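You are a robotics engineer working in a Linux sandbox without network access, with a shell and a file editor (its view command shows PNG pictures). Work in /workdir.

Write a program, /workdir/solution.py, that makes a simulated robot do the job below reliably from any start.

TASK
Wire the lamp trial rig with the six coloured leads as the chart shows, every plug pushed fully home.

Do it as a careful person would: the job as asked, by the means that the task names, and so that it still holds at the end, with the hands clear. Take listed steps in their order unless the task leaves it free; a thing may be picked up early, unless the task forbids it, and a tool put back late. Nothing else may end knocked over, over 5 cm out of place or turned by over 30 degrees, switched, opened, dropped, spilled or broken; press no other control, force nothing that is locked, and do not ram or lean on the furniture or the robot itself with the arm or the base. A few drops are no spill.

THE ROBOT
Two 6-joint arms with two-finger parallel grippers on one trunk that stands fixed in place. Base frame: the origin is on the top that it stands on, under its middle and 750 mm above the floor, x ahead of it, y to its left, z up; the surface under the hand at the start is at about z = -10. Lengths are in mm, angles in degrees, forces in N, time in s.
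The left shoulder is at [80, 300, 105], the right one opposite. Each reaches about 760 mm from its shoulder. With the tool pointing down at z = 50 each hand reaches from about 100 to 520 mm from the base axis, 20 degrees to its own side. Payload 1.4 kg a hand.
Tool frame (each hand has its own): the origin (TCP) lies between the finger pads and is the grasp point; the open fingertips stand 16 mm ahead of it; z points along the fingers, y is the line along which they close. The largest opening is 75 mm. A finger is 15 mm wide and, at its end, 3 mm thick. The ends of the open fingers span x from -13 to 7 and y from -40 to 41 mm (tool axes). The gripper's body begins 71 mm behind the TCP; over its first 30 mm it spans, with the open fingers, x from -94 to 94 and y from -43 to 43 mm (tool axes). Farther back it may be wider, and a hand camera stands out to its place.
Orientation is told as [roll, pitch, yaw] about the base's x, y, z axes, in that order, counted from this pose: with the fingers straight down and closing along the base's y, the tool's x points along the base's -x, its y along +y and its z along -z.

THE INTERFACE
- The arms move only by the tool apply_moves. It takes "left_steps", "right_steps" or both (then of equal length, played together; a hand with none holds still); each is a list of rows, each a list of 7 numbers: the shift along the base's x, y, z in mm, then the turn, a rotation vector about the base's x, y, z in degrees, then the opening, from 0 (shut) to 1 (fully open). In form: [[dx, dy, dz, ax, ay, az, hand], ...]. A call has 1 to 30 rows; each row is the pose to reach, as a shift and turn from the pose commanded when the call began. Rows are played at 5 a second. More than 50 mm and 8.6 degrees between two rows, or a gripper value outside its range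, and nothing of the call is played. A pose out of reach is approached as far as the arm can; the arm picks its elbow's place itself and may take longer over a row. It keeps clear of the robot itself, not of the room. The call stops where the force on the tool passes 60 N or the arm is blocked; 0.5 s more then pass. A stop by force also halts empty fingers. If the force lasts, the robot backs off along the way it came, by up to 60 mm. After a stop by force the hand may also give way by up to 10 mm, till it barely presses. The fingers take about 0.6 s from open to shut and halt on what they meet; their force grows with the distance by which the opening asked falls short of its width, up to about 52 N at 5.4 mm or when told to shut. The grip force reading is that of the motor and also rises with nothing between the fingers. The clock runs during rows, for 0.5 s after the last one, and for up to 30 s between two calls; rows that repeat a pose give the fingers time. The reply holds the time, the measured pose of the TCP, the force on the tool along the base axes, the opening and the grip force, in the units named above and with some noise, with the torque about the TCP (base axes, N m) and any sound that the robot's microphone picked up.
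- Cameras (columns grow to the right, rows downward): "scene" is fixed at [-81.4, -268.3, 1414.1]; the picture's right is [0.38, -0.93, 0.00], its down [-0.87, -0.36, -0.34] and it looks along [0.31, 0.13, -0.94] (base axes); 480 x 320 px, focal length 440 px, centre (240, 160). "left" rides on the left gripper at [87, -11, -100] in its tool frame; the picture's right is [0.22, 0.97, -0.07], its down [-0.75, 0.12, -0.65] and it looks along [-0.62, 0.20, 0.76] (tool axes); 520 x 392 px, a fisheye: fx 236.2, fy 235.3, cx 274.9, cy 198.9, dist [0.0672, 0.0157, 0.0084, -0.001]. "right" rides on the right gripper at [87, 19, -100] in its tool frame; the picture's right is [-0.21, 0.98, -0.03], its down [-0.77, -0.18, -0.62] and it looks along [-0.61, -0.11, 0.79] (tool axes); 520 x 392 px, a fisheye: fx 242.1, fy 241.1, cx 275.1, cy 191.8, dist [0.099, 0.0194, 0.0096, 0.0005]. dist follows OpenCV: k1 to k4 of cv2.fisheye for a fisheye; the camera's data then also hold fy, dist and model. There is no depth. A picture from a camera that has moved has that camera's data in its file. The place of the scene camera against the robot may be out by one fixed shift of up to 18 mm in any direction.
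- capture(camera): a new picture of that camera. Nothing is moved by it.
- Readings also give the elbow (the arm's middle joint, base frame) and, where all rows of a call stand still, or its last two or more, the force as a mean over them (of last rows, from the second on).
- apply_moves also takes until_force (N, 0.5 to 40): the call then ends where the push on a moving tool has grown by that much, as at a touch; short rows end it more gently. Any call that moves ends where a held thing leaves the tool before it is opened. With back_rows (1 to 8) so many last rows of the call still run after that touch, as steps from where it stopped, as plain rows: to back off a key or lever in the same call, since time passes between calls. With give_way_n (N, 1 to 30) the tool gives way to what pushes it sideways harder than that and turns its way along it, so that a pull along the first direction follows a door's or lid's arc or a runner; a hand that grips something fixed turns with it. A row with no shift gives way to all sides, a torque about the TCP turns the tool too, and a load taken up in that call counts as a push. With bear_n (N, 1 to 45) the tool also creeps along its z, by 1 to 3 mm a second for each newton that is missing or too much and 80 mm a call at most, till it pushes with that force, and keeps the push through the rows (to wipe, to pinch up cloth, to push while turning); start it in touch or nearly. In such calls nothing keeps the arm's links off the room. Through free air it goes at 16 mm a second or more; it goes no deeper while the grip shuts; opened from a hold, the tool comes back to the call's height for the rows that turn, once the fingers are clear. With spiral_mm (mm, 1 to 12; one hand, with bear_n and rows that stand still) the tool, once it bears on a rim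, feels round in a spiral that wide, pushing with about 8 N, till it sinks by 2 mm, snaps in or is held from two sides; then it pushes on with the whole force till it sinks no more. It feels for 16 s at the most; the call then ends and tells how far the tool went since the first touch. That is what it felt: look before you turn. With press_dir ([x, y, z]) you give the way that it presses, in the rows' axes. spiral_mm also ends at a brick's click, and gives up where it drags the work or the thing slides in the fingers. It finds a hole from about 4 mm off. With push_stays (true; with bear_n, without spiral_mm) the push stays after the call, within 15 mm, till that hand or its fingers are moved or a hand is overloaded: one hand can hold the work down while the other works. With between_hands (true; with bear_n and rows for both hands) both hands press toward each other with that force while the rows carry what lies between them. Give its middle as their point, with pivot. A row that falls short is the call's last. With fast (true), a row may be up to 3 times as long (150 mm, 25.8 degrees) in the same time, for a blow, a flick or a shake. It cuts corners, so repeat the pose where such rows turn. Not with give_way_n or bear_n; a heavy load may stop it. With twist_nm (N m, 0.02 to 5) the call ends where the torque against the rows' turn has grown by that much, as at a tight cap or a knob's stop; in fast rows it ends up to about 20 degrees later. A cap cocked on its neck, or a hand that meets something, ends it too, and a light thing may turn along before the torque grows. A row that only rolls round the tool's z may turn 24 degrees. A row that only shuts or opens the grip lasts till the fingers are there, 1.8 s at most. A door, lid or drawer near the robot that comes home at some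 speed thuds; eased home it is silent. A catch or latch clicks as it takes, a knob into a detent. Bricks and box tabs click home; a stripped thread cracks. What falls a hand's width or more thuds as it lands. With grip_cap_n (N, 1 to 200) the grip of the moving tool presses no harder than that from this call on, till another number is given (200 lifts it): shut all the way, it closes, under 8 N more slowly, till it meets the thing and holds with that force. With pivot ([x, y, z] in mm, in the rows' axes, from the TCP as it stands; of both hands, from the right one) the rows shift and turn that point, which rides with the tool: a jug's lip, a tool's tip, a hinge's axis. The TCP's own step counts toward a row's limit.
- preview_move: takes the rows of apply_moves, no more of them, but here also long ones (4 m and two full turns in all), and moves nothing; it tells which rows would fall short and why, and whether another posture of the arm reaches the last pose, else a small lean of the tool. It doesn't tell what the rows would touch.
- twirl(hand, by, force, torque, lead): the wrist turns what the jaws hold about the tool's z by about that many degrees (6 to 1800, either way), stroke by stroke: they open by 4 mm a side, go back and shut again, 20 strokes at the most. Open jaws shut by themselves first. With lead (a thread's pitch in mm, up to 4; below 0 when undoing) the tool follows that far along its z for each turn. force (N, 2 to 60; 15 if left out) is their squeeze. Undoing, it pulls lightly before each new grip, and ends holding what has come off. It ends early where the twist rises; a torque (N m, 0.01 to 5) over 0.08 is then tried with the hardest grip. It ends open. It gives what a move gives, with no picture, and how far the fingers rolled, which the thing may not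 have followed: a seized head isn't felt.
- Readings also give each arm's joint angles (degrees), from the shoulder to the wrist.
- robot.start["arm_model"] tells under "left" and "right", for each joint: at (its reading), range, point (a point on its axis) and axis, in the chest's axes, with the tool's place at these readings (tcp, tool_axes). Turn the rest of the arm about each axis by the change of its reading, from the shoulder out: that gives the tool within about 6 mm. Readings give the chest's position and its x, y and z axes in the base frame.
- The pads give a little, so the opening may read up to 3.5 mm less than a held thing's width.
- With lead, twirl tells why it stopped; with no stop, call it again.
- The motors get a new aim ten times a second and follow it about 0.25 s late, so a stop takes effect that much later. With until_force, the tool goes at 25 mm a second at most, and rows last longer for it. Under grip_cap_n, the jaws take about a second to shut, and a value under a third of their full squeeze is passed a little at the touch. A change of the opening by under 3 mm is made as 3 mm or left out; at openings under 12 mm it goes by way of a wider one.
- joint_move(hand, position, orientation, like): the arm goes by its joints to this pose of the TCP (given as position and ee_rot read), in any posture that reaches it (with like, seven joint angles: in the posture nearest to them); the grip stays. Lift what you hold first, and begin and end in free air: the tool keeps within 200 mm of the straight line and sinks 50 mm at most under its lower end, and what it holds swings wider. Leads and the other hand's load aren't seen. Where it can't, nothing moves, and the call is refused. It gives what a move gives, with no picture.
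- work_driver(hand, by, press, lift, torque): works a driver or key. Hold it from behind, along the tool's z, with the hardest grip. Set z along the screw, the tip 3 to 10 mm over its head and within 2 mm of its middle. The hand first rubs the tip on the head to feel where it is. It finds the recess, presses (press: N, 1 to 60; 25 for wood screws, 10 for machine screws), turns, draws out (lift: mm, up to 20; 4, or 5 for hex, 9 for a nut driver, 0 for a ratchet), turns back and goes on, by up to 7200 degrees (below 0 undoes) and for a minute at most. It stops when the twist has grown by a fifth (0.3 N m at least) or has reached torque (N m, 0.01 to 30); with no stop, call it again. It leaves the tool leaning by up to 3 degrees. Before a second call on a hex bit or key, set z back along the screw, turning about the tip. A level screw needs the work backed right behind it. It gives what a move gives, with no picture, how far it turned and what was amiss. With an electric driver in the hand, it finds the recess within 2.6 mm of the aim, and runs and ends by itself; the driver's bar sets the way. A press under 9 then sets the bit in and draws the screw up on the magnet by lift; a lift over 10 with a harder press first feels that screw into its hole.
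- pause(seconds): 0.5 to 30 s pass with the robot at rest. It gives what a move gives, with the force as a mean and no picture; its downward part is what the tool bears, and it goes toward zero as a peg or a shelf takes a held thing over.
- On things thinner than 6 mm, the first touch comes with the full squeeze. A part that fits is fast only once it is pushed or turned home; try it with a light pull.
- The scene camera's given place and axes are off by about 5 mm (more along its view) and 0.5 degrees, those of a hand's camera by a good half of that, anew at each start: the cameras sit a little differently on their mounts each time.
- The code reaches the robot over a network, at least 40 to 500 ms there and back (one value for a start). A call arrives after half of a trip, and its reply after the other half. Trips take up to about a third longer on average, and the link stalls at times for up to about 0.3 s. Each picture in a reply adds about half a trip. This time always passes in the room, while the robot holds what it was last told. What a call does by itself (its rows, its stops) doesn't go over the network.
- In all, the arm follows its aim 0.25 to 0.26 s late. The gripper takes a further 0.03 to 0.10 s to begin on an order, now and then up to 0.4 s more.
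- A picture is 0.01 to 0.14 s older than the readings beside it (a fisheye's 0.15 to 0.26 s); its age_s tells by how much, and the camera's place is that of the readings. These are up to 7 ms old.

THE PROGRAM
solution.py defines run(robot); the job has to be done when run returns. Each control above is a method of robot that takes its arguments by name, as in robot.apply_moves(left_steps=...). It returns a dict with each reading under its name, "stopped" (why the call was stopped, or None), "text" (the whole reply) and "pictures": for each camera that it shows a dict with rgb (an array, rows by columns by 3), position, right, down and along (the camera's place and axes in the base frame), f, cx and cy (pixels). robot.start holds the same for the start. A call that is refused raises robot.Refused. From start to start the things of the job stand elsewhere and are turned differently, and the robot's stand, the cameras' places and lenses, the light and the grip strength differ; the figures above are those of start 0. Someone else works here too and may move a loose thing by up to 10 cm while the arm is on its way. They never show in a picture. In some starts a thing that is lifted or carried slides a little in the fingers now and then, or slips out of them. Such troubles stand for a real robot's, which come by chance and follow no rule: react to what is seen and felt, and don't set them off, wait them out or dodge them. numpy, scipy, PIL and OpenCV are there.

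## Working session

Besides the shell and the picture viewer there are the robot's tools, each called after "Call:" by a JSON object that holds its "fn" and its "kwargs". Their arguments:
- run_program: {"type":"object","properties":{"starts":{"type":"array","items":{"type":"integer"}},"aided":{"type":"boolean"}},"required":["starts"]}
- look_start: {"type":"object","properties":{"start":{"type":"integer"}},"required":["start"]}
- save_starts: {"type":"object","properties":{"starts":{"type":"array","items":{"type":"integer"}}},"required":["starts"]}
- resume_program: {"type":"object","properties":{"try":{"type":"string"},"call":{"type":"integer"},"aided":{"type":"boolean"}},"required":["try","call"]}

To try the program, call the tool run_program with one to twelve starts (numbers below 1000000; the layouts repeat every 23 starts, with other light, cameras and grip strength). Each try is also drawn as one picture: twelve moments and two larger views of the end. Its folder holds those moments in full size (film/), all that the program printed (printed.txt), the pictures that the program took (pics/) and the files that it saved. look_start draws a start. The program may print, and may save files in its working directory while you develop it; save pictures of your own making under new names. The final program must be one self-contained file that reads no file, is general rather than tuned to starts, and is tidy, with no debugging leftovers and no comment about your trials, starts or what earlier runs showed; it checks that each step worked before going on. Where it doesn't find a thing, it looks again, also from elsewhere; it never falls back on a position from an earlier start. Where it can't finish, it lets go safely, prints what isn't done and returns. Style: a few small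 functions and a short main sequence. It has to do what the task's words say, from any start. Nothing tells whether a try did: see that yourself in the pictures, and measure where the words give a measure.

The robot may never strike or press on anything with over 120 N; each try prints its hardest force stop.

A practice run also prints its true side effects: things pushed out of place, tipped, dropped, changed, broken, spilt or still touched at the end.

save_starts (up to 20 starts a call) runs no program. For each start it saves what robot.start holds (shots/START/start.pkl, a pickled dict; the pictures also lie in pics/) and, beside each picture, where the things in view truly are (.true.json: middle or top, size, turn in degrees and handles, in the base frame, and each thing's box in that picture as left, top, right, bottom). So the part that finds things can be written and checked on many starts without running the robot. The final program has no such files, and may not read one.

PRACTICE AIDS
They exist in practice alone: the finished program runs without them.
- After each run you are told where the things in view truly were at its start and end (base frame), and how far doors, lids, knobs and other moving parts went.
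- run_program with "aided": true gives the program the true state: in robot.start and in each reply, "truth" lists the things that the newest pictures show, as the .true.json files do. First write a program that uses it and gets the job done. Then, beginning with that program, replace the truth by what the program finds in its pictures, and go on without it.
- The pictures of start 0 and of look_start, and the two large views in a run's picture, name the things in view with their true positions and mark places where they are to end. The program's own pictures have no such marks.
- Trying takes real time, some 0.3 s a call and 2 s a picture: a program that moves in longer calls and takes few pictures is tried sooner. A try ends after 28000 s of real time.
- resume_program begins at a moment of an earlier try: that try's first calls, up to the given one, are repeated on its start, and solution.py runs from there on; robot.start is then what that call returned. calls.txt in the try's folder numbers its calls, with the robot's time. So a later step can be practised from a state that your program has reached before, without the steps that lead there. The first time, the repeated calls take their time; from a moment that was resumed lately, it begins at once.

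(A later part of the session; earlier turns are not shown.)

```bash
cd /workdir && ls && wc -l src/* dev/* && cat src/a_*.py src/b_*.py
```

```text
dev
pics
runs
shots
solution.py
src
start0
v
      175 src/a_geometry.py
      142 src/b_rig.py
      160 src/c_plugs.py
      186 src/d_arm.py
      179 src/e_cell.py
      139 src/f_plan.py
      235 src/g_task.py
        2 dev/build.sh
    26648 dev/cal0.pkl
    15801 dev/cal23.pkl
       30 dev/cam.py
       10 dev/crop.py
     8425 dev/det.pkl
       20 dev/e10.py
       21 dev/e11.py
       15 dev/e12.py
       16 dev/e2.py
       12 dev/e3.py
       40 dev/e4.py
       39 dev/e5.py
       20 dev/e6.py
       49 dev/e7.py
       42 dev/e8.py
       34 dev/e9.py
       14 dev/ed.py
       26 dev/fake.py
       47 dev/fitkin.py
     6948 dev/front.png
       87 dev/hook.py
       60 dev/kin.py
       34 dev/lib.py
       15 dev/mont.py
       27 dev/pnp_truth.py
       37 dev/rigmeasure.py
        0 dev/rigs.pkl
       73 dev/sfm.py
       20 dev/sm.py
        4 dev/t.py
       13 dev/t_blk.py
       34 dev/t_cal.py
       34 dev/t_cal2.py
       27 dev/t_cal3.py
       15 dev/t_col.py
       29 dev/t_det.py
       23 dev/t_dim.py
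       14 dev/t_f.py
       14 dev/t_held.py
       13 dev/t_in.py
       19 dev/t_lay.py
       13 dev/t_lead.py
       13 dev/t_o.py
       15 dev/t_p.py
       16 dev/t_plan.py
       21 dev/t_plan2.py
       11 dev/t_reach.py
       10 dev/t_spot.py
       21 dev/t_why.py
    60187 total
"""Wires the lamp trial rig. Lengths are in mm, angles in degrees; poses are 4 x 4 matrices."""
import itertools
import math
from collections import namedtuple
from contextlib import suppress

import cv2
import numpy as np
from scipy.cluster.hierarchy import fclusterdata
from scipy.interpolate import interp1d
from scipy.optimize import least_squares
from scipy.spatial.distance import cdist
from scipy.spatial.transform import Rotation

# ---------------------------------------------------------------- geometry

X, Y, Z = np.eye(3)


def frame(position=(0, 0, 0), axes=np.eye(3)):
    pose = np.eye(4)
    pose[:3, :3], pose[:3, 3] = axes, position
    return pose


def turn(axis, angle):
    """The pose that turns about x (0), y (1) or z (2)."""
    i, j = (axis + 1) % 3, (axis + 2) % 3
    pose = np.eye(4)
    pose[i, i] = pose[j, j] = math.cos(math.radians(angle))
    pose[j, i] = math.sin(math.radians(angle))
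    pose[i, j] = -pose[j, i]
    return pose


def nudge(six):
    return frame(six[:3]) @ turn(2, six[5]) @ turn(1, six[4]) @ turn(0, six[3])


def apply(pose, points):
    return np.asarray(points) @ pose[:3, :3].T + pose[:3, 3]


inv = np.linalg.inv


def length(vectors):
    return np.linalg.norm(vectors, axis=-1)


def unit(vectors):
    return vectors / (length(vectors)[..., None] + 1e-9)


def heading(vector):
    return math.degrees(math.atan2(vector[1], vector[0]))


def level(headings):
    angles = np.radians(headings)
    return np.stack([np.cos(angles), np.sin(angles), 0 * angles], -1)


def grid(*axes):
    return np.stack(np.meshgrid(*axes, indexing="ij"), -1)


def box(pose, low, high, rounding=0):
    """A box, grown to all sides by rounding."""
    return inv(pose @ frame(np.add(low, high) / 2)), np.subtract(high, low) / 2, rounding


def box_distance(boxes, points):
    """From each point to the nearest box; below 0 inside."""
    beyond = np.array([abs(apply(into, points)) - half for into, half, _ in boxes])
    distances = length(np.maximum(beyond, 0)) + np.minimum(beyond.max(-1), 0)
    return (distances.T - [rounding for _, _, rounding in boxes]).T.min(0)


def ball_gap(these, those):
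    return (cdist(these[:, :3], those[:, :3]) - these[:, 3:] - those[:, 3]).min()


class View:
    """A picture together with the pose of the camera that took it."""

    def __init__(self, picture):
        self.rgb = picture["rgb"]
        axes = np.array([picture[key] for key in ("right", "down", "along")]).T
        self.pose = frame(picture["position"], Rotation.from_matrix(axes).as_matrix())
        self.focal = np.array([picture["f"], picture.get("fy", picture["f"])])
        self.centre = np.array([picture["cx"], picture["cy"]]) - 0.5
        self.fisheye = picture.get("dist") if picture.get("model") == "fisheye" else None

    def pixels(self, points):
        local = apply(inv(self.pose), points)
        off_axis = length(local[..., :2]) + 1e-9
        angle = np.minimum(np.arctan2(off_axis, local[..., 2]), 1.5)
        if self.fisheye is None:
            radius = np.tan(angle)
        else:
            radius = angle * np.polyval([*self.fisheye[::-1], 1], angle ** 2)
        return self.centre + self.focal * local[..., :2] * (radius / off_axis)[..., None]

    def sample(self, image, points):
        """The image's values at a 2-d array of points in the room; 0 outside the picture."""
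        return cv2.remap(image, self.pixels(points).astype(np.float32), None, cv2.INTER_LINEAR)


# ---------------------------------------------------------------- the arms' build

# Joints: base yaw, shoulder, elbow, wrist pitch, wrist yaw, roll; all counted as on the right arm.
FEET = {"left": np.array([60., 300, 0]), "right": np.array([60., -300, 0])}
UPPER_ARM, FOREARM, WRIST, HAND = (0, 0, 264), (245, 0, 60), (74, 0, 0), (44, 0, 166.3)
SHOULDER = (20, 0, 105)


def links(joints):
    """Poses of shoulder, elbow, wrist pitch joint, wrist centre and tool, from the arm's foot."""
    shoulder = turn(2, joints[0]) @ frame(SHOULDER)
    elbow = shoulder @ turn(1, joints[1]) @ frame(UPPER_ARM)
    pitch = elbow @ turn(1, joints[2] - 90) @ frame(FOREARM)
    wrist = pitch @ turn(1, joints[3]) @ frame(WRIST)
    tool = wrist @ turn(2, joints[4]) @ turn(0, joints[5]) @ turn(1, 90) @ frame(HAND)
    return np.array([shoulder, elbow, pitch, wrist, tool])


def joints_for(tool):
    """The joint angles that put the tool at this pose from the arm's foot, or None."""
    x, y, z = tool[:3, 3] - tool[:3, :3] @ HAND
    yaw = heading((x, y))
    hand = turn(2, -yaw) @ tool @ turn(1, -90)
    pitch = math.atan2(-hand[2, 0], hand[0, 0])
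    ahead = math.hypot(x, y) - SHOULDER[0] - WRIST[0] * math.cos(pitch)
    above = z - SHOULDER[2] + WRIST[0] * math.sin(pitch)
    upper, fore = UPPER_ARM[2], math.hypot(*FOREARM)
    cosine = (ahead ** 2 + above ** 2 - upper ** 2 - fore ** 2) / (2 * upper * fore)
    if abs(cosine) > 1:
        return None
    bend = math.acos(cosine)
    shoulder = math.atan2(ahead, above) - math.atan2(fore * math.sin(bend), upper + fore * cosine)
    elbow = bend + math.atan2(FOREARM[2], FOREARM[0])
    return np.degrees([math.radians(yaw), shoulder, elbow, pitch + math.pi / 2 - shoulder - elbow,
                       math.asin(np.clip(hand[1, 0], -1, 1)), math.atan2(-hand[1, 2], hand[1, 1])])


def levers(joints, point):
    """How a point of the tool moves with each joint, in mm per radian."""
    shoulder, elbow, pitch, wrist, tool = links(joints)
    axes = [Z, shoulder[:3, 1], elbow[:3, 1], pitch[:3, 1], wrist[:3, 2], tool[:3, 2]]
    pivots = np.array([np.eye(4), shoulder, elbow, pitch, wrist, wrist])[:, :3, 3]
    return np.cross(axes, apply(tool, point) - pivots)


def hand_balls():
    """Balls (x, y, z, radius) that outline the fingers, the gripper's body and the camera."""
    balls = [(-44, 0, -130, 40), (-44, 0, -166, 42), (87, 12, -103, 22), (87, -12, -103, 22), (45, 0, -105, 20)]
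    for z, front, side in ((11, -3, 14), (-8, -20, 20), (-29, -38, 28), (-44, -56, 36), (-60, -92, 30)):
        balls += [(x, y, z, 3) for x in (4, front) for y in (-side, side)]
    balls += [(-44 + 44 * x, 38 * y, z, 6) for x, y, _ in level(np.arange(0, 360, 30)) for z in (-77, -100)]
    return np.array(balls)


HAND_BALLS = hand_balls()
LINK_RADII = [50, 36, 36, 36, 36, 44] + [40] * 6


def arm_balls(foot, joints):
    """Balls that outline upper arm, forearm and hand, in that order."""
    shoulder, elbow, pitch, _, tool = foot @ links(joints)
    centres = [np.linspace(shoulder[:3, 3], elbow[:3, 3], 6),
               np.linspace(apply(elbow, (60, 0, FOREARM[2])), pitch[:3, 3], 6), apply(tool, HAND_BALLS[:, :3])]
    return np.c_[np.vstack(centres), np.r_[LINK_RADII, HAND_BALLS[:, 3]]]


# ---------------------------------------------------------------- the rig

# The rig's axes: to the right along its front, into the sockets, up; from the middle of the sockets' row.
MODULES = {  # middle, width, depth, top, colour
    "SUPPLY": (-374.6, 85, 85, 77, (55, 95, 150)), "SURGE": (-264.7, 85, 60, 45, (180, 165, 45)),
    "DUSK": (-166.5, 63, 60, 45, (115, 120, 130)), "DRIVER": (-1.4, 214, 70, 45, (185, 185, 190)),
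    "WARM": (190.8, 67, 85, 45, (185, 185, 185)), "COOL": (282.8, 67, 85, 45, (185, 185, 185)),
    "AMBER": (374.8, 67, 85, 45, (185, 185, 185))}
SOCKETS = {"SUPPLY OUT": 0, "SURGE IN": -20, "SURGE OUT": 20, "DUSK OUT": 0,  # from the module's middle
           "DRIVER IN": -84, "DRIVER DIM": -44, "DRIVER 1": 2, "DRIVER 2": 42, "DRIVER 3": 82,
           "WARM IN": 0, "COOL IN": 0, "AMBER IN": 0}
WORD_SIZES = {"OUT": (30.5, 10.5), "IN": (15.5, 13), "DIM": (29.5, 12.5), "1": (5.5, 13.5),
              "2": (9, 12), "3": (8.5, 11.5), "SUPPLY": (53, 10), "SURGE": (53, 10.5),
              "DUSK": (49.5, 12.5), "DRIVER": (53, 10), "WARM": (53, 12.5), "COOL": (52.5, 13),
              "AMBER": (53, 10.5)}
SOCKET_HEIGHT, PLATE = 35, 6.5
FINE = 0.5  # mm per pixel of a flattened view of the rig's front


def word_image(word):
    canvas = np.zeros((120, 100 * len(word)), np.uint8)
    cv2.putText(canvas, word, (15, 90), cv2.FONT_HERSHEY_SIMPLEX, 3, 255, 12)
    x, y, w, h = cv2.boundingRect(canvas)
    size = [round(side / FINE) for side in WORD_SIZES[word]]
    return cv2.resize(canvas[y:y + h, x:x + w], size, interpolation=cv2.INTER_AREA) / 255


def front_marks():
    """Of each hole and word on the rig's front: its module's middle, its place from there, its look."""
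    steps = np.arange(-4.5, 4.6, FINE)
    marks = [(module, (0, 0, 34.5), word_image(module)) for module in MODULES]
    for name, across in SOCKETS.items():
        module, word = name.split()
        marks += [(module, (across - 1.3 * (word == "1"), 0, 16.1), word_image(word))]
    marks = [(module, place, look if module == "SUPPLY" else -look) for module, place, look in marks]
    marks += [(name.split()[0], (across, 0, 0), -1. * (length(grid(steps, steps)) < 3.3)) for name, across in SOCKETS.items()]
    return [(MODULES[module][0] * X, np.array(place), cv2.GaussianBlur(np.pad(look, 5).astype(np.float32), (0, 0), 1.8))
            for module, place, look in marks]


MARKS = front_marks()


class Rig(namedtuple("Rig", "pose size")):
    """size: how large the modules are against their listed measures."""

    def points(self, middles, places):
        return apply(self.pose, middles + self.size * np.asarray(places))

    def socket(self, name):
        """The mouth of a socket, with the axes of a plug that points into it."""
        return self.pose @ frame((MODULES[name.split()[0]][0] + self.size * SOCKETS[name]) * X) @ turn(2, 90)

    def bench(self):
        return self.pose[2, 3] - self.size * SOCKET_HEIGHT - PLATE

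    def boxes(self):
        """The modules, the dusk sensor, the plate under them and the chart behind."""
        parts = [(middle, (-width / 2, 0, -50), (width / 2, depth, top)) for middle, width, depth, top, _ in MODULES.values()]
        parts += [(MODULES["DUSK"][0], (-18, 10, 0), (18, 50, 67)), (0, (-440, -10, -50), (440, 95, -SOCKET_HEIGHT))]
        return [box(self.pose @ frame(middle * X), *self.size * np.array(corners)) for middle, *corners in parts] + [
            box(self.pose @ frame(111 * Y) @ turn(0, -19), (-215, -3, -50), (245, 40, 440))]


def rig_at(x, y, z, yaw, size):
    return Rig(frame((x, y, z)) @ turn(2, yaw - 90), size)


def tints(rgb):
    """Brightness and two hues, on a scale on which a change of the light is only a shift."""
    mix = np.array([[.2, .2, .2], [1, 1, -2], [-2, 2, 0]], np.float32)
    return np.log(np.asarray(rgb, np.float32) + 15) @ mix.T


def colour_sketch():
    """Points on and around the rig, with their colours."""
    dots = []
    for middle, width, depth, top, colour in MODULES.values():
        for across in middle + np.linspace(-.3, .3, 3) * width:
            dots += [((across, .25 * depth, top), colour), ((across, .75 * depth, top), colour),
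                     ((across, 0, -12), colour)]
    dots += [((across, back, -SOCKET_HEIGHT), (45, 45, 45)) for across in (-320, -120, 123, 138, 237, 329)
             for back in (5, 25)]
    dots += [((across, back, -SOCKET_HEIGHT - PLATE), (95, 135, 130)) for across in range(-400, 401, 50)
             for back in (-30, -60)]
    dots += [((across, back, -SOCKET_HEIGHT - PLATE), (95, 135, 130)) for across in (-480, 480) for back in (-20, 20)]
    return np.array([place for place, _ in dots]), tints([colour for _, colour in dots])


def spot_rig(views):
    """A first guess of the rig's place, where its colours agree best with all the pictures."""
    places, wanted = colour_sketch()
    images = [np.dstack([cv2.GaussianBlur(tints(view.rgb), (0, 0), 1.5), np.ones(view.rgb.shape[:2], np.float32)])
              for view in views]

    def agreement(origins, yaw):
        points = origins[:, None] + apply(turn(2, yaw - 90), places)
        total = 0
        for view, image in zip(views, images):
            sampled = view.sample(image, points)
            seen = sampled[..., 3:] > .99
            count = seen.sum(1, keepdims=True) + 1e-6
            found, sought = ((part - (part * seen).sum(1, keepdims=True) / count) * seen
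                             for part in (sampled[..., :3], wanted))
            spread = np.sqrt(((found ** 2).sum((1, 2)) + 5) * ((sought ** 2).sum((1, 2)) + 5))
            total = total + (found * sought).sum((1, 2)) / spread * count.ravel()
        return total.max(), *origins[total.argmax()], yaw

    origins = grid(np.arange(150, 700, 15.), np.arange(-450, 450, 15.), [35]).reshape(-1, 3)
    _, x, y, z, yaw = max(agreement(origins, yaw) for yaw in range(-75, 76, 3))
    origins = grid(x + np.arange(-20, 21, 4), y + np.arange(-20, 21, 4), [z]).reshape(-1, 3)
    return rig_at(*max(agreement(origins, yaw + by) for by in range(-3, 4))[1:], 1)


def peak(scores):
    """The highest score and its place, between the pixels, from the middle of the array."""
    i, j = np.unravel_index(scores[1:-1, 1:-1].argmax(), np.subtract(scores.shape, 2))
    near = scores[i:i + 3, j:j + 3]
    if near.max() > near[1, 1]:
        return 0, np.zeros(2)
    between = [(line[0] - line[2]) / (2 * (line[0] - 2 * line[1] + line[2]) - 1e-9) for line in (near[:, 1], near[1])]
    return near[1, 1], np.array([i + 1, j + 1]) + between - (np.array(scores.shape) - 1) / 2


def find_marks(view, rig, reach):
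    """The marks seen within reach of where they are expected: module's middle, place, and ray from the camera."""
    grey = cv2.cvtColor(view.rgb, cv2.COLOR_RGB2GRAY).astype(np.float32)
    eye = apply(inv(rig.pose), view.pose[:3, 3])
    found = []
    for middle, place, look in MARKS:
        distance = length(eye - middle - place)
        if -eye[1] < distance * max(.35, distance / 560):
            continue
        rows, columns = (np.arange(n + round(2 * reach / FINE)) * FINE for n in look.shape)
        window = rig.points(middle, place + grid(rows.mean() - rows, [0], columns - columns.mean())[:, 0, :, ::-1])
        score, (down, right) = peak(cv2.matchTemplate(view.sample(grey, window), look, cv2.TM_CCOEFF_NORMED))
        if score > (0.88 if place[2] == 0 else 0.75):
            seen = rig.points(middle, place + FINE * np.array([right, 0, -down]))
            found.append((middle, place, unit(apply(inv(view.pose), seen))))
    return np.array(found).reshape(-1, 3, 3)
```

```bash
cd /workdir && cat src/c_*.py
```

```text
# ---------------------------------------------------------------- seeing plugs

# A plug's axes: toward its pin, to the left, up; from the middle of its body.
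RADIUS, HALF_BODY, PIN = 6.5, 12.2, 9
TIP = frame((HALF_BODY + PIN) * X)
Plug = namedtuple("Plug", "colour pose score")
LEAD_TINTS = {"brown": (-.22, .92, -1.1), "black": (-.5, .1, -.38), "purple": (-.08, -.8, -1.1),  # against the bench
              "red": (-.28, 1.25, -2.3), "yellow": (0, 2.35, -.84), "white": (.3, .22, -.43)}
LIKELY, SURE = .62, .8  # scores of a plug
MAP_STEP = 2
BENCH_MAP = grid(np.arange(-200., 720, MAP_STEP), np.arange(-850., 850, MAP_STEP), [0])[:, :, 0]


def apart(plug, other):
    return length((plug.pose - other.pose)[:3, 3])


def on_map(image, points):
    cells = np.clip(((points - BENCH_MAP[0, 0])[..., :2] / MAP_STEP).round(), 0, np.subtract(image.shape, 1)).astype(int)
    return image[cells[..., 0], cells[..., 1]]


def outline(grow):
    """Points round a plug's body as it is seen: along it, beside it, toward the end's visible rim."""
    radius, half = RADIUS + grow, HALF_BODY + grow
    arc = np.radians([20, 45, 70, 90, 110, 135, 160])
    front = np.c_[np.full(7, half), radius * np.cos(arc), radius * np.sin(arc)]
    sides = grid(np.linspace(-10, 10, 4), [-radius, radius], [0]).reshape(-1, 3)
    return np.vstack([front, -front[[0, 1, 5, 6]], sides])


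def sample_plugs(view, image, centres, axes, points):
    """The image's values at such points, for many guesses of a plug."""
    sight = centres - view.pose[:3, 3]
    beside = unit(np.cross(axes, sight))
    rim = np.cross(axes, beside) * np.sign((axes * sight).sum(-1, keepdims=True))
    return view.sample(image, centres[:, None] + points @ np.stack([axes, beside, rim], 1))


def fit_lying_plug(view, image, colour, ground, centre):
    """The pose, near centre and at its height, at which a plug of this colour best explains the image."""
    likeness = 1 / (1 + ((length(image - colour) + .02) / (length(image - ground) + .02)) ** 4)
    parts = [(outline(-1.2), .6), (outline(-4), .4), (outline(1.2), -.6), (outline(3.5), -.4),
             (np.outer([-18, -22, -26, -30, -34], X), .3), (np.outer([20, 25, 29, 33], X), -.3)]
    points = np.vstack([part for part, _ in parts])
    weights = np.concatenate([np.full(len(part), weight / len(part) / 1.3) for part, weight in parts])
    best = np.array([[*centre, 0]])
    for shifts, turns, kept in ((np.arange(-14, 15, 2), np.arange(-180, 180, 15), 16),
                                (np.arange(-2, 2.1, 1), np.arange(-8, 9, 4), 3),
                                (np.arange(-.6, .7, .3), np.arange(-2, 3), 1)):
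        guesses = (best[:, None] + grid(shifts, shifts, [0], turns).reshape(-1, 4)).reshape(-1, 4)
        scores = sample_plugs(view, likeness, guesses[:, :3], level(guesses[:, 3]), points) @ weights
        best = guesses[np.argsort(-scores)[:kept]]
    return frame(best[0, :3]) @ turn(2, best[0, 3]), scores.max()


def sample_outline(view, image, pose, grow):
    return sample_plugs(view, image, pose[None, :3, 3], pose[None, :3, 0], outline(grow))[0]


def colour_name(contrast):
    miss, name = min((length(contrast - strength * np.array(tint)), name)
                     for name, tint in LEAD_TINTS.items() for strength in np.arange(.65, 1.3, .05))
    return name if miss < .5 * length(contrast) > .13 else None


def see_held(views, tip):
    """The pose of the held plug's tip in the tool's axes, by the edges of its body's two ends."""
    images = [cv2.GaussianBlur(tints(view.rgb) * np.float32([2, .5, .5]), (0, 0), .6) for view in views]
    body, radius = tip @ inv(TIP), views[-1].opening / 2 + .3
    ups = np.arange(-10, 10.1, .25)
    shifts = grid([0], np.arange(-1.5, 1.6, .25), ups)[0]

    def edge(end, angles):
        inner, outer = (shifts.reshape(-1, 1, 3) + end * X + level(angles)[:, ::-1] * (radius + by) for by in (-.5, .5))
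        steps = [view.sample(image, apply(view.tool @ body, inner)) - view.sample(image, apply(view.tool @ body, outer))
                 for view, image in zip(views, images)]
        return (length(steps) / (length(steps) + .15)).mean((0, 2)).reshape(shifts.shape[:2])

    rear, front = edge(-HALF_BODY, range(0, 360, 12)), edge(HALF_BODY, range(-50, 51, 10))
    scores = rear[:, :, None] + .5 * front[:, None] - .001 * ups[:, None] ** 2 - .015 * abs(ups[:, None] - ups)
    side, low, high = np.unravel_index(scores.argmax(), scores.shape)
    pitch = heading((2 * HALF_BODY, ups[low] - ups[high]))
    return body @ frame((shifts[side, low] + shifts[side, high]) / 2) @ turn(1, pitch) @ TIP


def gripper_mask(view):
    """255 where the picture shows the room, 0 where it shows the camera's own gripper or nothing."""
    mask = np.where(cv2.blur(view.rgb, (9, 9)).max(-1) > 8, 255, 0).astype(np.uint8)
    half = view.opening / 2
    finger = np.array([(7, half, 16), (7, half + 4, 16), (7, half + 14, -20), (7, half + 27, -50),
                       (7, half + 27, -70), (7, half, -70), (-58, half, -42)])
    body = (level(range(0, 360, 15)) * 55 + [[[-44, 0, -62]], [[-44, 0, -150]]]).reshape(-1, 3)
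    for part in (finger, finger * (1, -1, 1), body):
        cv2.fillConvexPoly(mask, cv2.convexHull(view.pixels(apply(view.tool, part)).astype(np.int32)), 0)
    return mask


def in_sight(view, plane, boxes):
    """Which points of the bench's map the picture shows, near enough and with nothing before them."""
    eye, height = view.pose[:3, 3], plane[0, 0, 2]
    seen = view.sample(gripper_mask(view), plane)
    for into, half, rounding in boxes:
        corners = apply(inv(into), grid(*np.outer(half + rounding, (-1, 1))).reshape(-1, 3))
        stretch = (eye[2] - height) / np.maximum(eye[2] - corners[:, 2:], 10)
        shadow = ((eye + (corners - eye) * stretch) - plane[0, 0])[:, 1::-1] / MAP_STEP
        cv2.fillConvexPoly(seen, cv2.convexHull(shadow.astype(np.int32)), 0)
    return (seen > 250) & (length(plane - eye) < min(2.6 * (eye[2] - height), 380))


def strength_of(colour, contrast):
    """How strongly a lead's colour shows at each point of a map of contrasts."""
    return np.maximum(3 * contrast @ unit(np.array(LEAD_TINTS[colour])) - 2 * length(contrast), 0)


def blobs(contrast):
    """Cells of the map at which something thick has the colour of a lead."""
    cells = []
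    for colour in LEAD_TINTS:
        thick = cv2.GaussianBlur(cv2.erode(strength_of(colour, contrast), None), (0, 0), 2.5)
        cells += [cell for cell in np.argwhere((thick == cv2.dilate(thick, np.ones((9, 9)))) & (thick > .1))
                  if all(length(cell - other) > 3 for other in cells)]
    return cells


def find_lead(contrast, colour):
    """Poses, at the map's height, along the stretches of a lead that lie free."""
    strengths = {name: cv2.GaussianBlur(strength_of(name, contrast), (0, 0), .8) for name in LEAD_TINTS}
    image = strengths[colour] / length(LEAD_TINTS[colour])
    spots, headings = BENCH_MAP[image > .25][::3], range(0, 180, 15)
    strips = spots[:, None, None, None] + [apply(turn(2, angle), grid(range(-16, 17, 4), [-8, 0, 8], [0])[:, :, 0])
                                           for angle in headings]
    values = on_map(image, strips)
    scores = (values[..., 1] - values[..., ::2].max(-1)).min(-1)
    poses = [frame(spots[i]) @ turn(2, headings[j]) for i, j in enumerate(scores.argmax(1)) if scores[i, j] > .2
             and max(strengths, key=lambda name: on_map(strengths[name], strips[i, j, :, 1]).sum()) == colour]
    if len(poses) < 4:
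        return []
    groups = fclusterdata([pose[:3, 3] for pose in poses], 60, "distance")
    return np.array(poses)[groups == np.bincount(groups).argmax()]


def find_plugs(view, plane, seen):
    """The plugs that lie on the bench, and a map of contrasts to the bare bench."""
    image, flat = tints(view.rgb), cv2.medianBlur(view.sample(view.rgb, plane), 3)
    around = cv2.blur(flat * (1. * seen[..., None]), (45, 45)) / (cv2.blur(1. * seen, (45, 45))[..., None] + 1e-6)
    flat[~seen] = around[~seen]
    bench = tints(cv2.medianBlur(flat, 41))
    contrast = (tints(flat) - bench) * seen[..., None]
    plugs = []
    for i, j in blobs(contrast):
        colour = tints(np.median(flat[max(i - 2, 0):i + 3, max(j - 2, 0):j + 3], (0, 1)))
        pose, _ = fit_lying_plug(view, image, colour, bench[i, j], plane[i, j])
        colour, shadow = (np.median(sample_outline(view, image, pose, grow), 0) for grow in (-4, 2.5))
        name = colour_name(colour - bench[i, j])
        if name and np.mean(sample_outline(view, gripper_mask(view), pose, 2.5) > 0) > .85:
            plugs.append(Plug(name, *fit_lying_plug(view, image, colour, shadow, pose[:3, 3])))
    return [plug for plug in plugs if plug.score > LIKELY and on_map(seen, plug.pose[:3, 3])], contrast
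```

```bash
cd /workdir && cat src/d_*.py src/e_*.py
```

```text
# ---------------------------------------------------------------- moving an arm

LOWEST, HIGHEST = np.array([[-143, -80, 22, -85, -85, -115], [143, 110, 168, 85, 85, 115]])
STIFFNESS = np.radians([80, 80, 80, 10, 10, 10]) * 1000  # N mm per degree
HAND_WEIGHT_AT = (-30, 0, -105)
FULL_OPENING = 75
# Spread of: joint zeros, camera mount, foot pose, sag per metre of lever, play.
ERROR_SPREAD = np.array([[2, 2, 2, 2, 2, 2], [3, 3, 3, .3, .3, .3], [3, 3, 3, 1, 1, .1],
                         [.1, 1, 1, 5, 5, 5], [.2, .05, .05, .1, .1, .1]])


class Trouble(Exception):
    """A step did not work out."""


def loads(joints):
    """The lever of the hand's weight on each joint, in metres."""
    return levers(joints, HAND_WEIGHT_AT)[:, 2] / 1000


def friction(joints):
    """How far each joint comes to rest short of its aim."""
    return (.25, .1, .4, .7, .7, .55) + abs(loads(joints)) * (0, 2.4, 1.4, 0, 0, 0)


def rows_needed(path, shift, angle):
    """For each step of a path of joint angles, if the tool goes by this shift or angle in a row."""
    tools = np.array([links(joints)[-1] for joints in path])
    steps = inv(tools[:-1]) @ tools[1:]
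    turns = np.degrees(Rotation.from_matrix(steps[:, :3, :3]).magnitude())
    return np.max([length(steps[:, :3, 3]) / shift, turns / angle, abs(np.diff(path, axis=0)).max(1) / (1.5 * angle)], 0)


class Arm:
    """Joint angles are those of the motors; poses are where the tool truly is."""

    def __init__(self, robot, name):
        self.robot, self.name, self.reply = robot, name, robot.start
        self.errors = np.zeros_like(ERROR_SPREAD)
        self.mount = inv(self.read_pose()) @ View(robot.start["pictures"][name]).pose
        self.joints = self.aim = joints_for(frame(-FEET[name]) @ self.read_pose())
        self.play = np.zeros(6)
        self.opening = FULL_OPENING
        self.aim_is_known = False
        self.heard = ""
        self.tip = None  # pose of the held plug's tip in the tool's axes
        self.taken_at = None  # pose of the tool when it took what it holds
        self.parked = np.array([40 * np.sign(FEET[name][1]), -25, 125, 65, 0, 0])

    def call(self, control, **arguments):
        try:
            return getattr(self.robot, control)(**arguments)
        except self.robot.Refused as refusal:
            raise Trouble(f"{control} was refused: {refusal}") from refusal

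    def reading(self, key):
        return np.array(self.reply[f"{self.name}_{key}"])

    def read_pose(self):
        return nudge([*self.reading("position"), *self.reading("ee_rot")]) @ turn(1, 180)

    def note(self, read_pose):
        joints = joints_for(frame(-FEET[self.name]) @ read_pose)
        self.play = np.clip(self.play + (joints - self.joints) / .15, -1, 1)
        self.joints = joints

    def foot(self):
        return frame(FEET[self.name]) @ nudge(self.errors[2])

    def bias(self, joints):
        return self.errors[0] + self.errors[3] * loads(joints)

    def pose_at(self, joints, play=0):
        return self.foot() @ links(joints + self.bias(joints) + self.errors[4] * play)[-1]

    def pose(self):
        return self.pose_at(self.joints, self.play)

    def balls(self, joints):
        balls = arm_balls(self.foot(), joints + self.errors[0])
        if self.tip is None:
            return balls
        return np.vstack([balls, [*(self.pose_at(joints) @ self.tip)[:3, 3], RADIUS]])

    def solve(self, pose, margin=0):
        """The joint angles for a pose, or None if it is out of reach."""
        joints = joints_for(inv(self.foot()) @ pose)
        if joints is None:
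            return None
        joints = joints - self.bias(joints)
        return joints if np.all((LOWEST + margin < joints) & (joints < HIGHEST - margin)) else None

    def reach(self, pose):
        joints = self.solve(pose, margin=-4)
        if joints is None:
            raise Trouble(f"the {self.name} arm can't reach")
        return joints

    def place_view(self, view):
        view.tool = self.pose_at(view.joints, view.play)
        view.pose = view.tool @ self.mount @ nudge(self.errors[1])
        return view

    def look(self):
        view = View(self.call("capture", camera=self.name)["pictures"][self.name])
        self.note(view.pose @ inv(self.mount))
        view.arm, view.joints, view.play, view.opening = self, self.joints, self.play, self.reading("width")
        return self.place_view(view)

    def rows(self, aims):
        start, tools = links(self.aim)[-1], np.array([links(aim)[-1] for aim in aims])
        turns = Rotation.from_matrix(tools[:, :3, :3] @ start[:3, :3].T).as_rotvec(degrees=True)
        openings = np.full(len(aims), self.opening / FULL_OPENING)
        return {f"{self.name}_steps": np.c_[tools[:, :3, 3] - start[:3, 3], turns, openings].tolist()}

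    def may_take(self, joints):
        """Whether the robot, which keeps clear of itself, allows this posture."""
        return "9 (row" not in self.call("preview_move", **self.rows(np.linspace(self.aim, joints, 10)[1:]))["text"]

    def play_aims(self, aims, pace=1):
        """Gives the motors these joint angles as their aims, one for each row; long steps take more rows."""
        corners = np.array([self.aim, *np.clip(aims, LOWEST - 2.5, HIGHEST + 2.5)])
        aims = np.vstack([np.linspace(start, end, int(rows / pace) + 2)[1:] for start, end, rows
                          in zip(corners, corners[1:], rows_needed(corners, 45, 8))])
        for part in np.split(aims, range(30, len(aims), 30)):
            self.reply = self.call("apply_moves", **self.rows(part), fast=pace > 1)
            self.note(self.read_pose())
            self.aim = part[-1]
            self.heard += str(self.reply.get("heard", ""))
            if self.reply["stopped"] or "out of reach" in self.reply["text"]:
                self.aim, self.aim_is_known = self.joints, False
                raise Trouble(f"the {self.name} arm stopped: {self.reply['stopped'] or 'out of reach'}")

    def follow(self, path, rest=3):
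        """Goes along a list of joint angles, aiming beyond each by what the friction takes."""
        aims, last, ways = [], self.joints, np.clip((self.aim - self.joints) / friction(self.joints), -1, 1)
        for joints in path:
            moving = abs(joints - last) > .1
            ways, last = np.where(moving, np.sign(joints - last), ways), np.where(moving, joints, last)
            aims.append(joints + ways * (friction(joints) - self.errors[4]))
        self.play_aims(aims + aims[-1:] * rest)

    def arc(self, goal, bulge, step):
        """A path to these joint angles whose middle lies by bulge beside the straight way, or None."""
        between = (self.joints + goal) / 2
        ends = self.pose()[:3, 3], self.pose_at(goal)[:3, 3]
        via = sum(ends) / 2 + bulge
        middle = self.solve(frame(via, self.pose_at(between)[:3, :3]), margin=-3)
        if middle is None:
            return None
        shares = np.linspace(0, 1, 21)[:, None]
        path = self.joints + shares * (goal - self.joints) + 4 * shares * (1 - shares) * (middle - between)
        path = np.clip(path, LOWEST - 2.5, HIGHEST + 2.5)
        rows = np.r_[0, np.cumsum(rows_needed(path, step, 6))]
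        return interp1d(rows, path, axis=0)(np.linspace(0, rows[-1], int(rows[-1]) + 2)[1:])

    def slide(self, pose, step=15, rest=3):
        """A short straight move."""
        goal = self.reach(pose)
        path = self.arc(goal, 0, step)
        self.follow(np.linspace(self.joints, goal, 12) if path is None else path, rest)

    def run_up(self, pose, way):
        """Backs off, then comes along this way to a pose with every joint on the move, so that none sticks."""
        goal = self.reach(pose)
        stroke = goal - self.reach(frame(-way) @ pose)
        stroke = np.sign(stroke) * np.maximum(abs(stroke), .8)
        self.follow([self.joints - .7 * stroke] * 2 + [goal - stroke, *np.linspace(goal - stroke, goal, 7)], rest=2)

    def push(self, rest, force):
        """Pushes for a moment with the held plug's tip, then aims at rest again."""
        self.play_aims([rest + levers(self.joints, self.tip[:3, 3]) @ force / STIFFNESS] * 3 + [rest] * 3, pace=2)

    def grip(self, opening):
        self.opening = opening
        self.play_aims([self.aim] * 3)

    def renew_aim(self):
        """Rows count from the last aim; a move by joints to where the arm stands makes that known."""
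        tool = frame(FEET[self.name]) @ links(self.joints)[-1] @ turn(1, 180)
        angles = Rotation.from_matrix(tool[:3, :3]).as_euler("xyz", degrees=True)
        self.reply = self.call("joint_move", hand=self.name, position=tool[:3, 3].tolist(), orientation=angles.tolist())
        self.aim, self.aim_is_known = self.joints, True
        self.note(self.read_pose())


# ---------------------------------------------------------------- the work place

FLOOR = 25  # height over the bench that is left to the leads
OPEN = 27  # opening of the fingers around a plug
STAND = [box(frame(), -20 * Z, 32 * Z, 54), box(frame(), 0 * Z, 95 * Z, 32), box(frame(), -40 * X, 1400 * Z, 18)]
STAND += [box(frame(foot), (-44, -110, -20), (44, 110, 3)) for foot in FEET.values()]
STAND += [box(frame(foot), 0 * Z, 70 * Z, 33) for foot in FEET.values()]


class Cell:
    """The two arms, the rig, and what is known to be in its sockets."""

    def __init__(self, robot):
        self.arms = [Arm(robot, name) for name in FEET]
        self.filled, self.hints, self.views = set(), {}, []
        self.plugs, self.clutter, self.contrast = [], np.full(BENCH_MAP.shape[:2], .2), 0 * BENCH_MAP
        self.margin = 30
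        self.random = np.random.default_rng(0)
        self.rig = spot_rig([View(picture) for picture in robot.start["pictures"].values()])

    def note_bench(self, view):
        """Renews the list of loose plugs and the map of clutter; tells which points were seen well."""
        plane = BENCH_MAP + (self.rig.bench() + RADIUS) * Z
        seen = in_sight(view, plane, self.obstacles())
        well_seen = cv2.erode(seen.astype(np.uint8), np.ones((19, 19))) > 0
        if well_seen.any():
            found, contrast = find_plugs(view, plane, seen)
            self.contrast[seen], self.clutter[seen] = contrast[seen], length(contrast[seen]) > .25
            earlier = [plug for plug in self.plugs
                       if not on_map(well_seen, plug.pose[:3, 3]) or any(apart(plug, new) < 6 for new in found)]
            self.plugs = []
            for plug in sorted(found + earlier, key=lambda plug: -plug.score):
                if all(apart(plug, kept) > (22 if plug.colour == kept.colour else 10) for kept in self.plugs):
                    self.plugs.append(plug)
        return well_seen

    def obstacles(self):
        return self.rig.boxes() + STAND + [box(self.rig.socket(name), -34 * X, 0 * X, 8) for name in self.filled]

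    def other(self, arm):
        return self.arms[1 - self.arms.index(arm)]

    def clearance(self, arm, path, floor=FLOOR):
        """The gap between the arm and everything else, for each posture of a path."""
        balls = np.array([arm.balls(joints) for joints in path])
        centres, radii = balls[:, 3:, :3], balls[:, 3:, 3]
        fixed = box_distance(self.obstacles(), centres)
        other = self.other(arm).balls(self.other(arm).parked)
        return np.minimum((np.minimum(fixed, centres[..., 2] - self.rig.bench() - floor) - radii).min(1),
                          [min(ball_gap(each, other) - 35, ball_gap(each[len(LINK_RADII):], each[:6])) for each in balls])

    def fits(self, arm, pose, gap, floor=FLOOR):
        """The joint angles for a pose at which the arm keeps clear, or None."""
        joints = arm.solve(pose)
        return joints if joints is not None and self.clearance(arm, [joints], floor) >= gap else None

    def route(self, arm, goal, step):
        """The least bent way that keeps the margin, or gains it soon if it starts or ends closer."""
        first, last = self.clearance(arm, [arm.joints, goal]) - 2
        tried = []
        for size in np.linspace(0, 200, 150):
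            path = arm.arc(goal, size * unit(self.random.normal(size=3) + Z / 2), step)
            if path is not None:
                gain = 3 * np.arange(len(path))
                wanted = np.minimum(np.minimum(first + gain, last + gain[::-1]), self.margin)
                tried.append(((wanted - self.clearance(arm, path)).max(), size, path))
                if tried[-1][0] <= 0:
                    break
        if not tried or min(tried)[0] > self.margin / 2:
            raise Trouble(f"no free way for the {arm.name} arm")
        return min(tried)[2]

    def travel(self, arm, goal, step=35, rest=3):
        """Only one arm is out at a time."""
        if goal is not arm.parked:
            self.park(self.other(arm))
        arm.follow(self.route(arm, goal, step), rest)
        if not arm.aim_is_known:
            with suppress(Trouble):
                arm.renew_aim()

    def park(self, arm):
        if abs(arm.joints - arm.parked).max() > 5:
            self.travel(arm, arm.parked, rest=0)


# ---------------------------------------------------------------- measuring the rig and the arms

def softened(misses, scale):
    """Residuals in which those far beyond scale count for little."""
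    size = length(misses)[:, None] / scale + 1e-9
    return (misses / scale * np.sqrt(np.log1p(size ** 2)) / size).ravel()


def mark_misses(view, rig, marks):
    return (unit(apply(inv(view.pose), rig.points(marks[:, 0], marks[:, 1]))) - marks[:, 2]) * view.focal[0]


def viewpoints(cell, arm, count):
    """Postures, as unlike as can be, from which the arm's camera sees the rig's front."""
    found = []
    for _ in range(3000):
        across, back, up, swing, tilt = cell.random.uniform((-450, -240, 30, -95, -10), (450, -70, 120, 95, 40))
        pose = cell.rig.pose @ frame((across, back, up)) @ turn(2, 90 + swing) @ turn(1, 180 - tilt)
        if len(found) < 150 and abs(across - 1.5 * swing) < 430 and length(pose[:2, 3] - FEET[arm.name][:2]) < 500:
            joints = cell.fits(arm, pose, gap=35)
            found += [] if joints is None else [joints]
    chosen = found[:1]
    while len(chosen) < min(count, len(found)):
        chosen.append(found[cdist(found, chosen).min(1).argmax()])
    return sorted(chosen, key=lambda joints: joints[5] - joints[0])


def fit_errors(cell, views, tolerance):
    """Finds the rig's place and size and the arms' errors that best explain the marks in all these views."""
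    spread = np.r_[50, 50, 15, 5, .04, ERROR_SPREAD.ravel(), ERROR_SPREAD.ravel()]
    expected = np.r_[cell.rig.pose[:3, 3], heading(cell.rig.pose[:, 1]), 1, np.zeros(2 * ERROR_SPREAD.size)]

    def residuals(numbers):
        cell.rig = rig_at(*numbers[:5])
        for arm, errors in zip(cell.arms, numbers[5:].reshape(2, -1, 6)):
            arm.errors = errors.copy()
        misses = np.vstack([mark_misses(view.arm.place_view(view), cell.rig, view.marks) for view in views])
        return np.r_[softened(misses, tolerance), (numbers - expected) / spread]

    start = np.r_[expected[:4], cell.rig.size, np.ravel([arm.errors for arm in cell.arms])]
    residuals(least_squares(residuals, start, x_scale=spread, max_nfev=7).x)


def calibrate(cell):
    """Looks at the rig's front from many postures of each arm, and again if too little was recognised."""
    for _ in range(3):
        for arm in cell.arms:
            arm.opening = OPEN
            for joints in viewpoints(cell, arm, 12):
                with suppress(Trouble):
                    cell.travel(arm, joints)
                    cell.views.append(arm.look())
        for reach, tolerance in ((30, 8), (15, 3), (5, 1)):
            for view in cell.views:
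                view.marks = find_marks(view, cell.rig, reach)
            fit_errors(cell, cell.views, tolerance)
        if all(sum(len(view.marks) for view in cell.views if view.arm is arm) > 60 for arm in cell.arms):
            cell.margin = 15
            for view in cell.views:
                cell.note_bench(view)
            return
    raise Trouble("the rig was not recognised")


def open_holes(cell, marks):
    """The sockets whose holes are among these marks."""
    points = cell.rig.points(marks[:, 0], marks[:, 1])
    return {name for name in SOCKETS if np.any(length(points - cell.rig.socket(name)[:3, 3]) < 1)}


def check_sockets(cell):
    """Looks again from where the empty sockets were seen; one whose hole still shows is not filled."""
    unchecked = {name for view in cell.views for name in open_holes(cell, view.marks)}
    while unchecked:
        view = max(cell.views, key=lambda view: len(open_holes(cell, view.marks) & unchecked))
        unchecked -= open_holes(cell, view.marks)
        cell.travel(view.arm, view.joints)
        cell.filled -= open_holes(cell, find_marks(view.arm.look(), cell.rig, 5))


def see_socket(cell, view, name):
    """Where a socket is against the hand, by the marks around it."""
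    marks = find_marks(view, cell.rig, 12)

    def rig(six):
        return Rig(view.tool @ nudge(six) @ inv(view.tool) @ cell.rig.pose, cell.rig.size)

    def residuals(six):
        return np.r_[softened(mark_misses(view, rig(six), marks), .7), six / (4, 4, 4, .5, .5, .5)]

    return rig(least_squares(residuals, np.zeros(6)).x).socket(name)
```

```bash
cd /workdir && cat src/f_*.py
```

```text
# ---------------------------------------------------------------- choosing how to take a plug

HOVER = frame(60 * Z)
ONTO_BENCH = frame(-6 * Z)
STAND_OFF = frame((-20, 0, 28))
# grip: the tool's pose in the plug's axes; lean: the hand's turn about the plug as it is pushed in.
Grasp = namedtuple("Grasp", "arm grip lean", defaults=[0])


def grip_pose(tilt, back=0, flip=0):
    """The fingertips at the plug's underside, back mm behind its middle, the hand tilted back by tilt."""
    underside = frame((-back, 0, -RADIUS)) @ turn(2, flip)
    return underside @ turn(1, 180 - tilt) @ frame((-1 - 5 * np.sign(tilt), 0, -15))


PLUGGING_GRIPS = [grip_pose(tilt, back=7) for tilt in (35, 40, 29)]
MOVING_GRIPS = [grip_pose(tilt, flip=flip) for tilt in (0, 20, -20, 35, -35) for flip in (0, 180)]


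def taking_posture(cell, grasp, pose):
    """The joint angles with which a plug that lies at this pose is gripped, or None."""
    if all(cell.fits(grasp.arm, lift @ pose @ grasp.grip, gap, floor) is not None
           for lift, gap, floor in ((frame(), 3, -8), (HOVER, 6, FLOOR))):
        return grasp.arm.solve(ONTO_BENCH @ pose @ grasp.grip)


def plugging_pose(cell, grasp, socket, place):
    """The tool's pose with the plug's tip at this place before the socket."""
    return cell.rig.socket(socket) @ place @ turn(0, grasp.lean) @ inv(TIP) @ grasp.grip


def plugging_grasps(cell, socket):
    """The most upright grasps with which a plug can be pushed into this socket, the nearer arm first."""
    def works(grasp):
        *poses, beyond = (plugging_pose(cell, grasp, socket, place)
                          for place in (frame(-30 * X), STAND_OFF, frame(PIN * X), frame((20, 0, 40))))
        postures = [cell.fits(grasp.arm, pose, gap=3) for pose in poses] + [grasp.arm.solve(beyond, margin=5)]
        return all(joints is not None for joints in postures) and grasp.arm.may_take(postures[0])

    arms = sorted(cell.arms, key=lambda arm: length(FEET[arm.name] - cell.rig.socket(socket)[:3, 3]))
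    for leans in ([0], [-20, 20], [-40, 40], [-55, 55]):
        grasps = list(filter(works, itertools.starmap(Grasp, itertools.product(arms, PLUGGING_GRIPS, leans))))
        if grasps:
            return grasps
    raise Trouble(f"{socket} is out of reach")


def moving_grasps(cell, pose):
    """The grasps with which something that lies at this pose can be taken, each with its posture."""
    grasps = itertools.starmap(Grasp, itertools.product(cell.arms, MOVING_GRIPS))
    postures = [(grasp, taking_posture(cell, grasp, pose)) for grasp in grasps]
    return [(grasp, joints) for grasp, joints in postures if joints is not None and grasp.arm.may_take(joints)]


def swing(cell, pose, side):
    """How far a plug is turned away from the rig, counted the way round that leaves its lead unlooped.

    side is 1 for the lead's left end and -1 for its right one."""
    return (heading(pose[:3, 0]) - heading(cell.rig.pose[:, 1]) - 90 * side + 180) % 360 - 180 + 90 * side


def turns_by(start, end, angle):
    """Whether the hand, between these postures, turns by that angle and not the other way round."""
    return start is not None and end is not None and abs((end - start) @ (1, 0, 0, 0, 0, -1) - angle) < 180


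def carrying_grasp(cell, starts, place, angle):
    """The first of these grasps with which the hand can go on to this place, turning by angle, or None."""
    for grasp, start in starts:
        end = taking_posture(cell, grasp, place)
        if turns_by(start, end, angle) and grasp.arm.may_take(end):
            return grasp


def roomy(cell, spots):
    """Which spots lie in the open before the rig."""
    from_foot = np.min([length(spots - foot) for foot in FEET.values()], 0)
    before_rig = apply(inv(cell.rig.pose), spots)[:, 1] < -70
    return before_rig & (160 < from_foot) & (from_foot < 500) & (length(spots) > 140) & (spots[:, 0] > 30)


def places_to_lay(cell, plug, socket, side, anchor):
    """Places for a plug and the turn to each; first those that are bare and bend its lead gently."""
    start, mouth = plug.pose[:3, 3], cell.rig.socket(socket)[:3, 3]
    spots = start + cell.random.uniform((-300, -300, 0), (300, 300, 0), (4000, 3))
    swings = cell.random.uniform(-150, 150, len(spots))
    turns = swings - swing(cell, plug.pose, side)
    bent = apply(plug.pose, 140 * (np.sinc(turns / 360)[:, None] * level(turns / 2) - X))
    costs = length(spots - bent) + .6 * abs(turns) + 1500 * on_map(cv2.blur(cell.clutter, (35, 35)), spots)
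    allowed = roomy(cell, spots)
    if anchor is not None:
        allowed &= length(spots - anchor) < max(length(start - anchor), length(mouth - anchor))
    return [(frame(spots[i], plug.pose[:3, :3]) @ turn(2, turns[i]), turns[i]) for i in np.argsort(costs) if allowed[i]]


def ways_to_plug(cell, plug, socket, side):
    for grasp in plugging_grasps(cell, socket):
        start = taking_posture(cell, grasp, plug.pose)
        end = grasp.arm.solve(plugging_pose(cell, grasp, socket, STAND_OFF))
        if turns_by(start, end, -swing(cell, plug.pose, side)) and grasp.arm.may_take(start):
            yield plug_in, grasp, plug, socket


def ways_to_move(cell, plug, socket, side, anchor):
    """Ways to lay a plug where it can be taken to its socket, if possible even after it has swung back."""
    starts, later = moving_grasps(cell, plug.pose), plugging_grasps(cell, socket)
    places = places_to_lay(cell, plug, socket, side, anchor) if starts else []
    for spare, (place, angle) in itertools.product((25, 5), places):
        swung = (place @ frame(-30 * X) @ turn(2, by) @ frame(30 * X) for by in (-spare, spare, 0))
        if all(any(taking_posture(cell, grasp, pose) is not None for grasp in later) for pose in swung):
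            grasp = carrying_grasp(cell, starts, place, angle)
            if grasp:
                yield move_plug, grasp, plug, place


def ways_to_drag(cell, colour, plug, anchor):
    """Ways to draw a plug into the open by its lead; plug is None if it is hidden."""
    if plug:
        look_at(cell, apply(plug.pose, -90 * X))
    poses = [frame((cell.rig.bench() + RADIUS) * Z) @ pose for pose in find_lead(cell.contrast, colour)]
    if not poses:
        return
    start = cell.rig.pose[:3, 3] if anchor is None else anchor
    end = (plug.pose if plug else max(poses, key=lambda pose: length(pose[:3, 3] - start)))[:3, 3]
    for pose in sorted(poses, key=lambda pose: abs(length(pose[:3, 3] - end) - 70))[::4]:
        spots = pose[:3, 3] + cell.random.uniform((-200, -200, 0), (200, 200, 0), (400, 3))
        pulls = length(spots - end) - length(pose[:3, 3] - end)
        costs = length(spots - pose[:3, 3]) - .7 * pulls - 200 * roomy(cell, end + pulls[:, None] * unit(spots - end))
        allowed = (pulls > 70) & roomy(cell, spots)
        if anchor is not None:
            allowed &= length(spots - anchor) < max(length(pose[:3, 3] - anchor), 130)
        starts = moving_grasps(cell, pose) if allowed.any() else []
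        for place in (frame(spots[i], pose[:3, :3]) for i in np.argsort(costs) if allowed[i]):
            grasp = carrying_grasp(cell, starts, place, 0)
            if grasp:
                yield drag_lead, grasp, pose, place
                break
```

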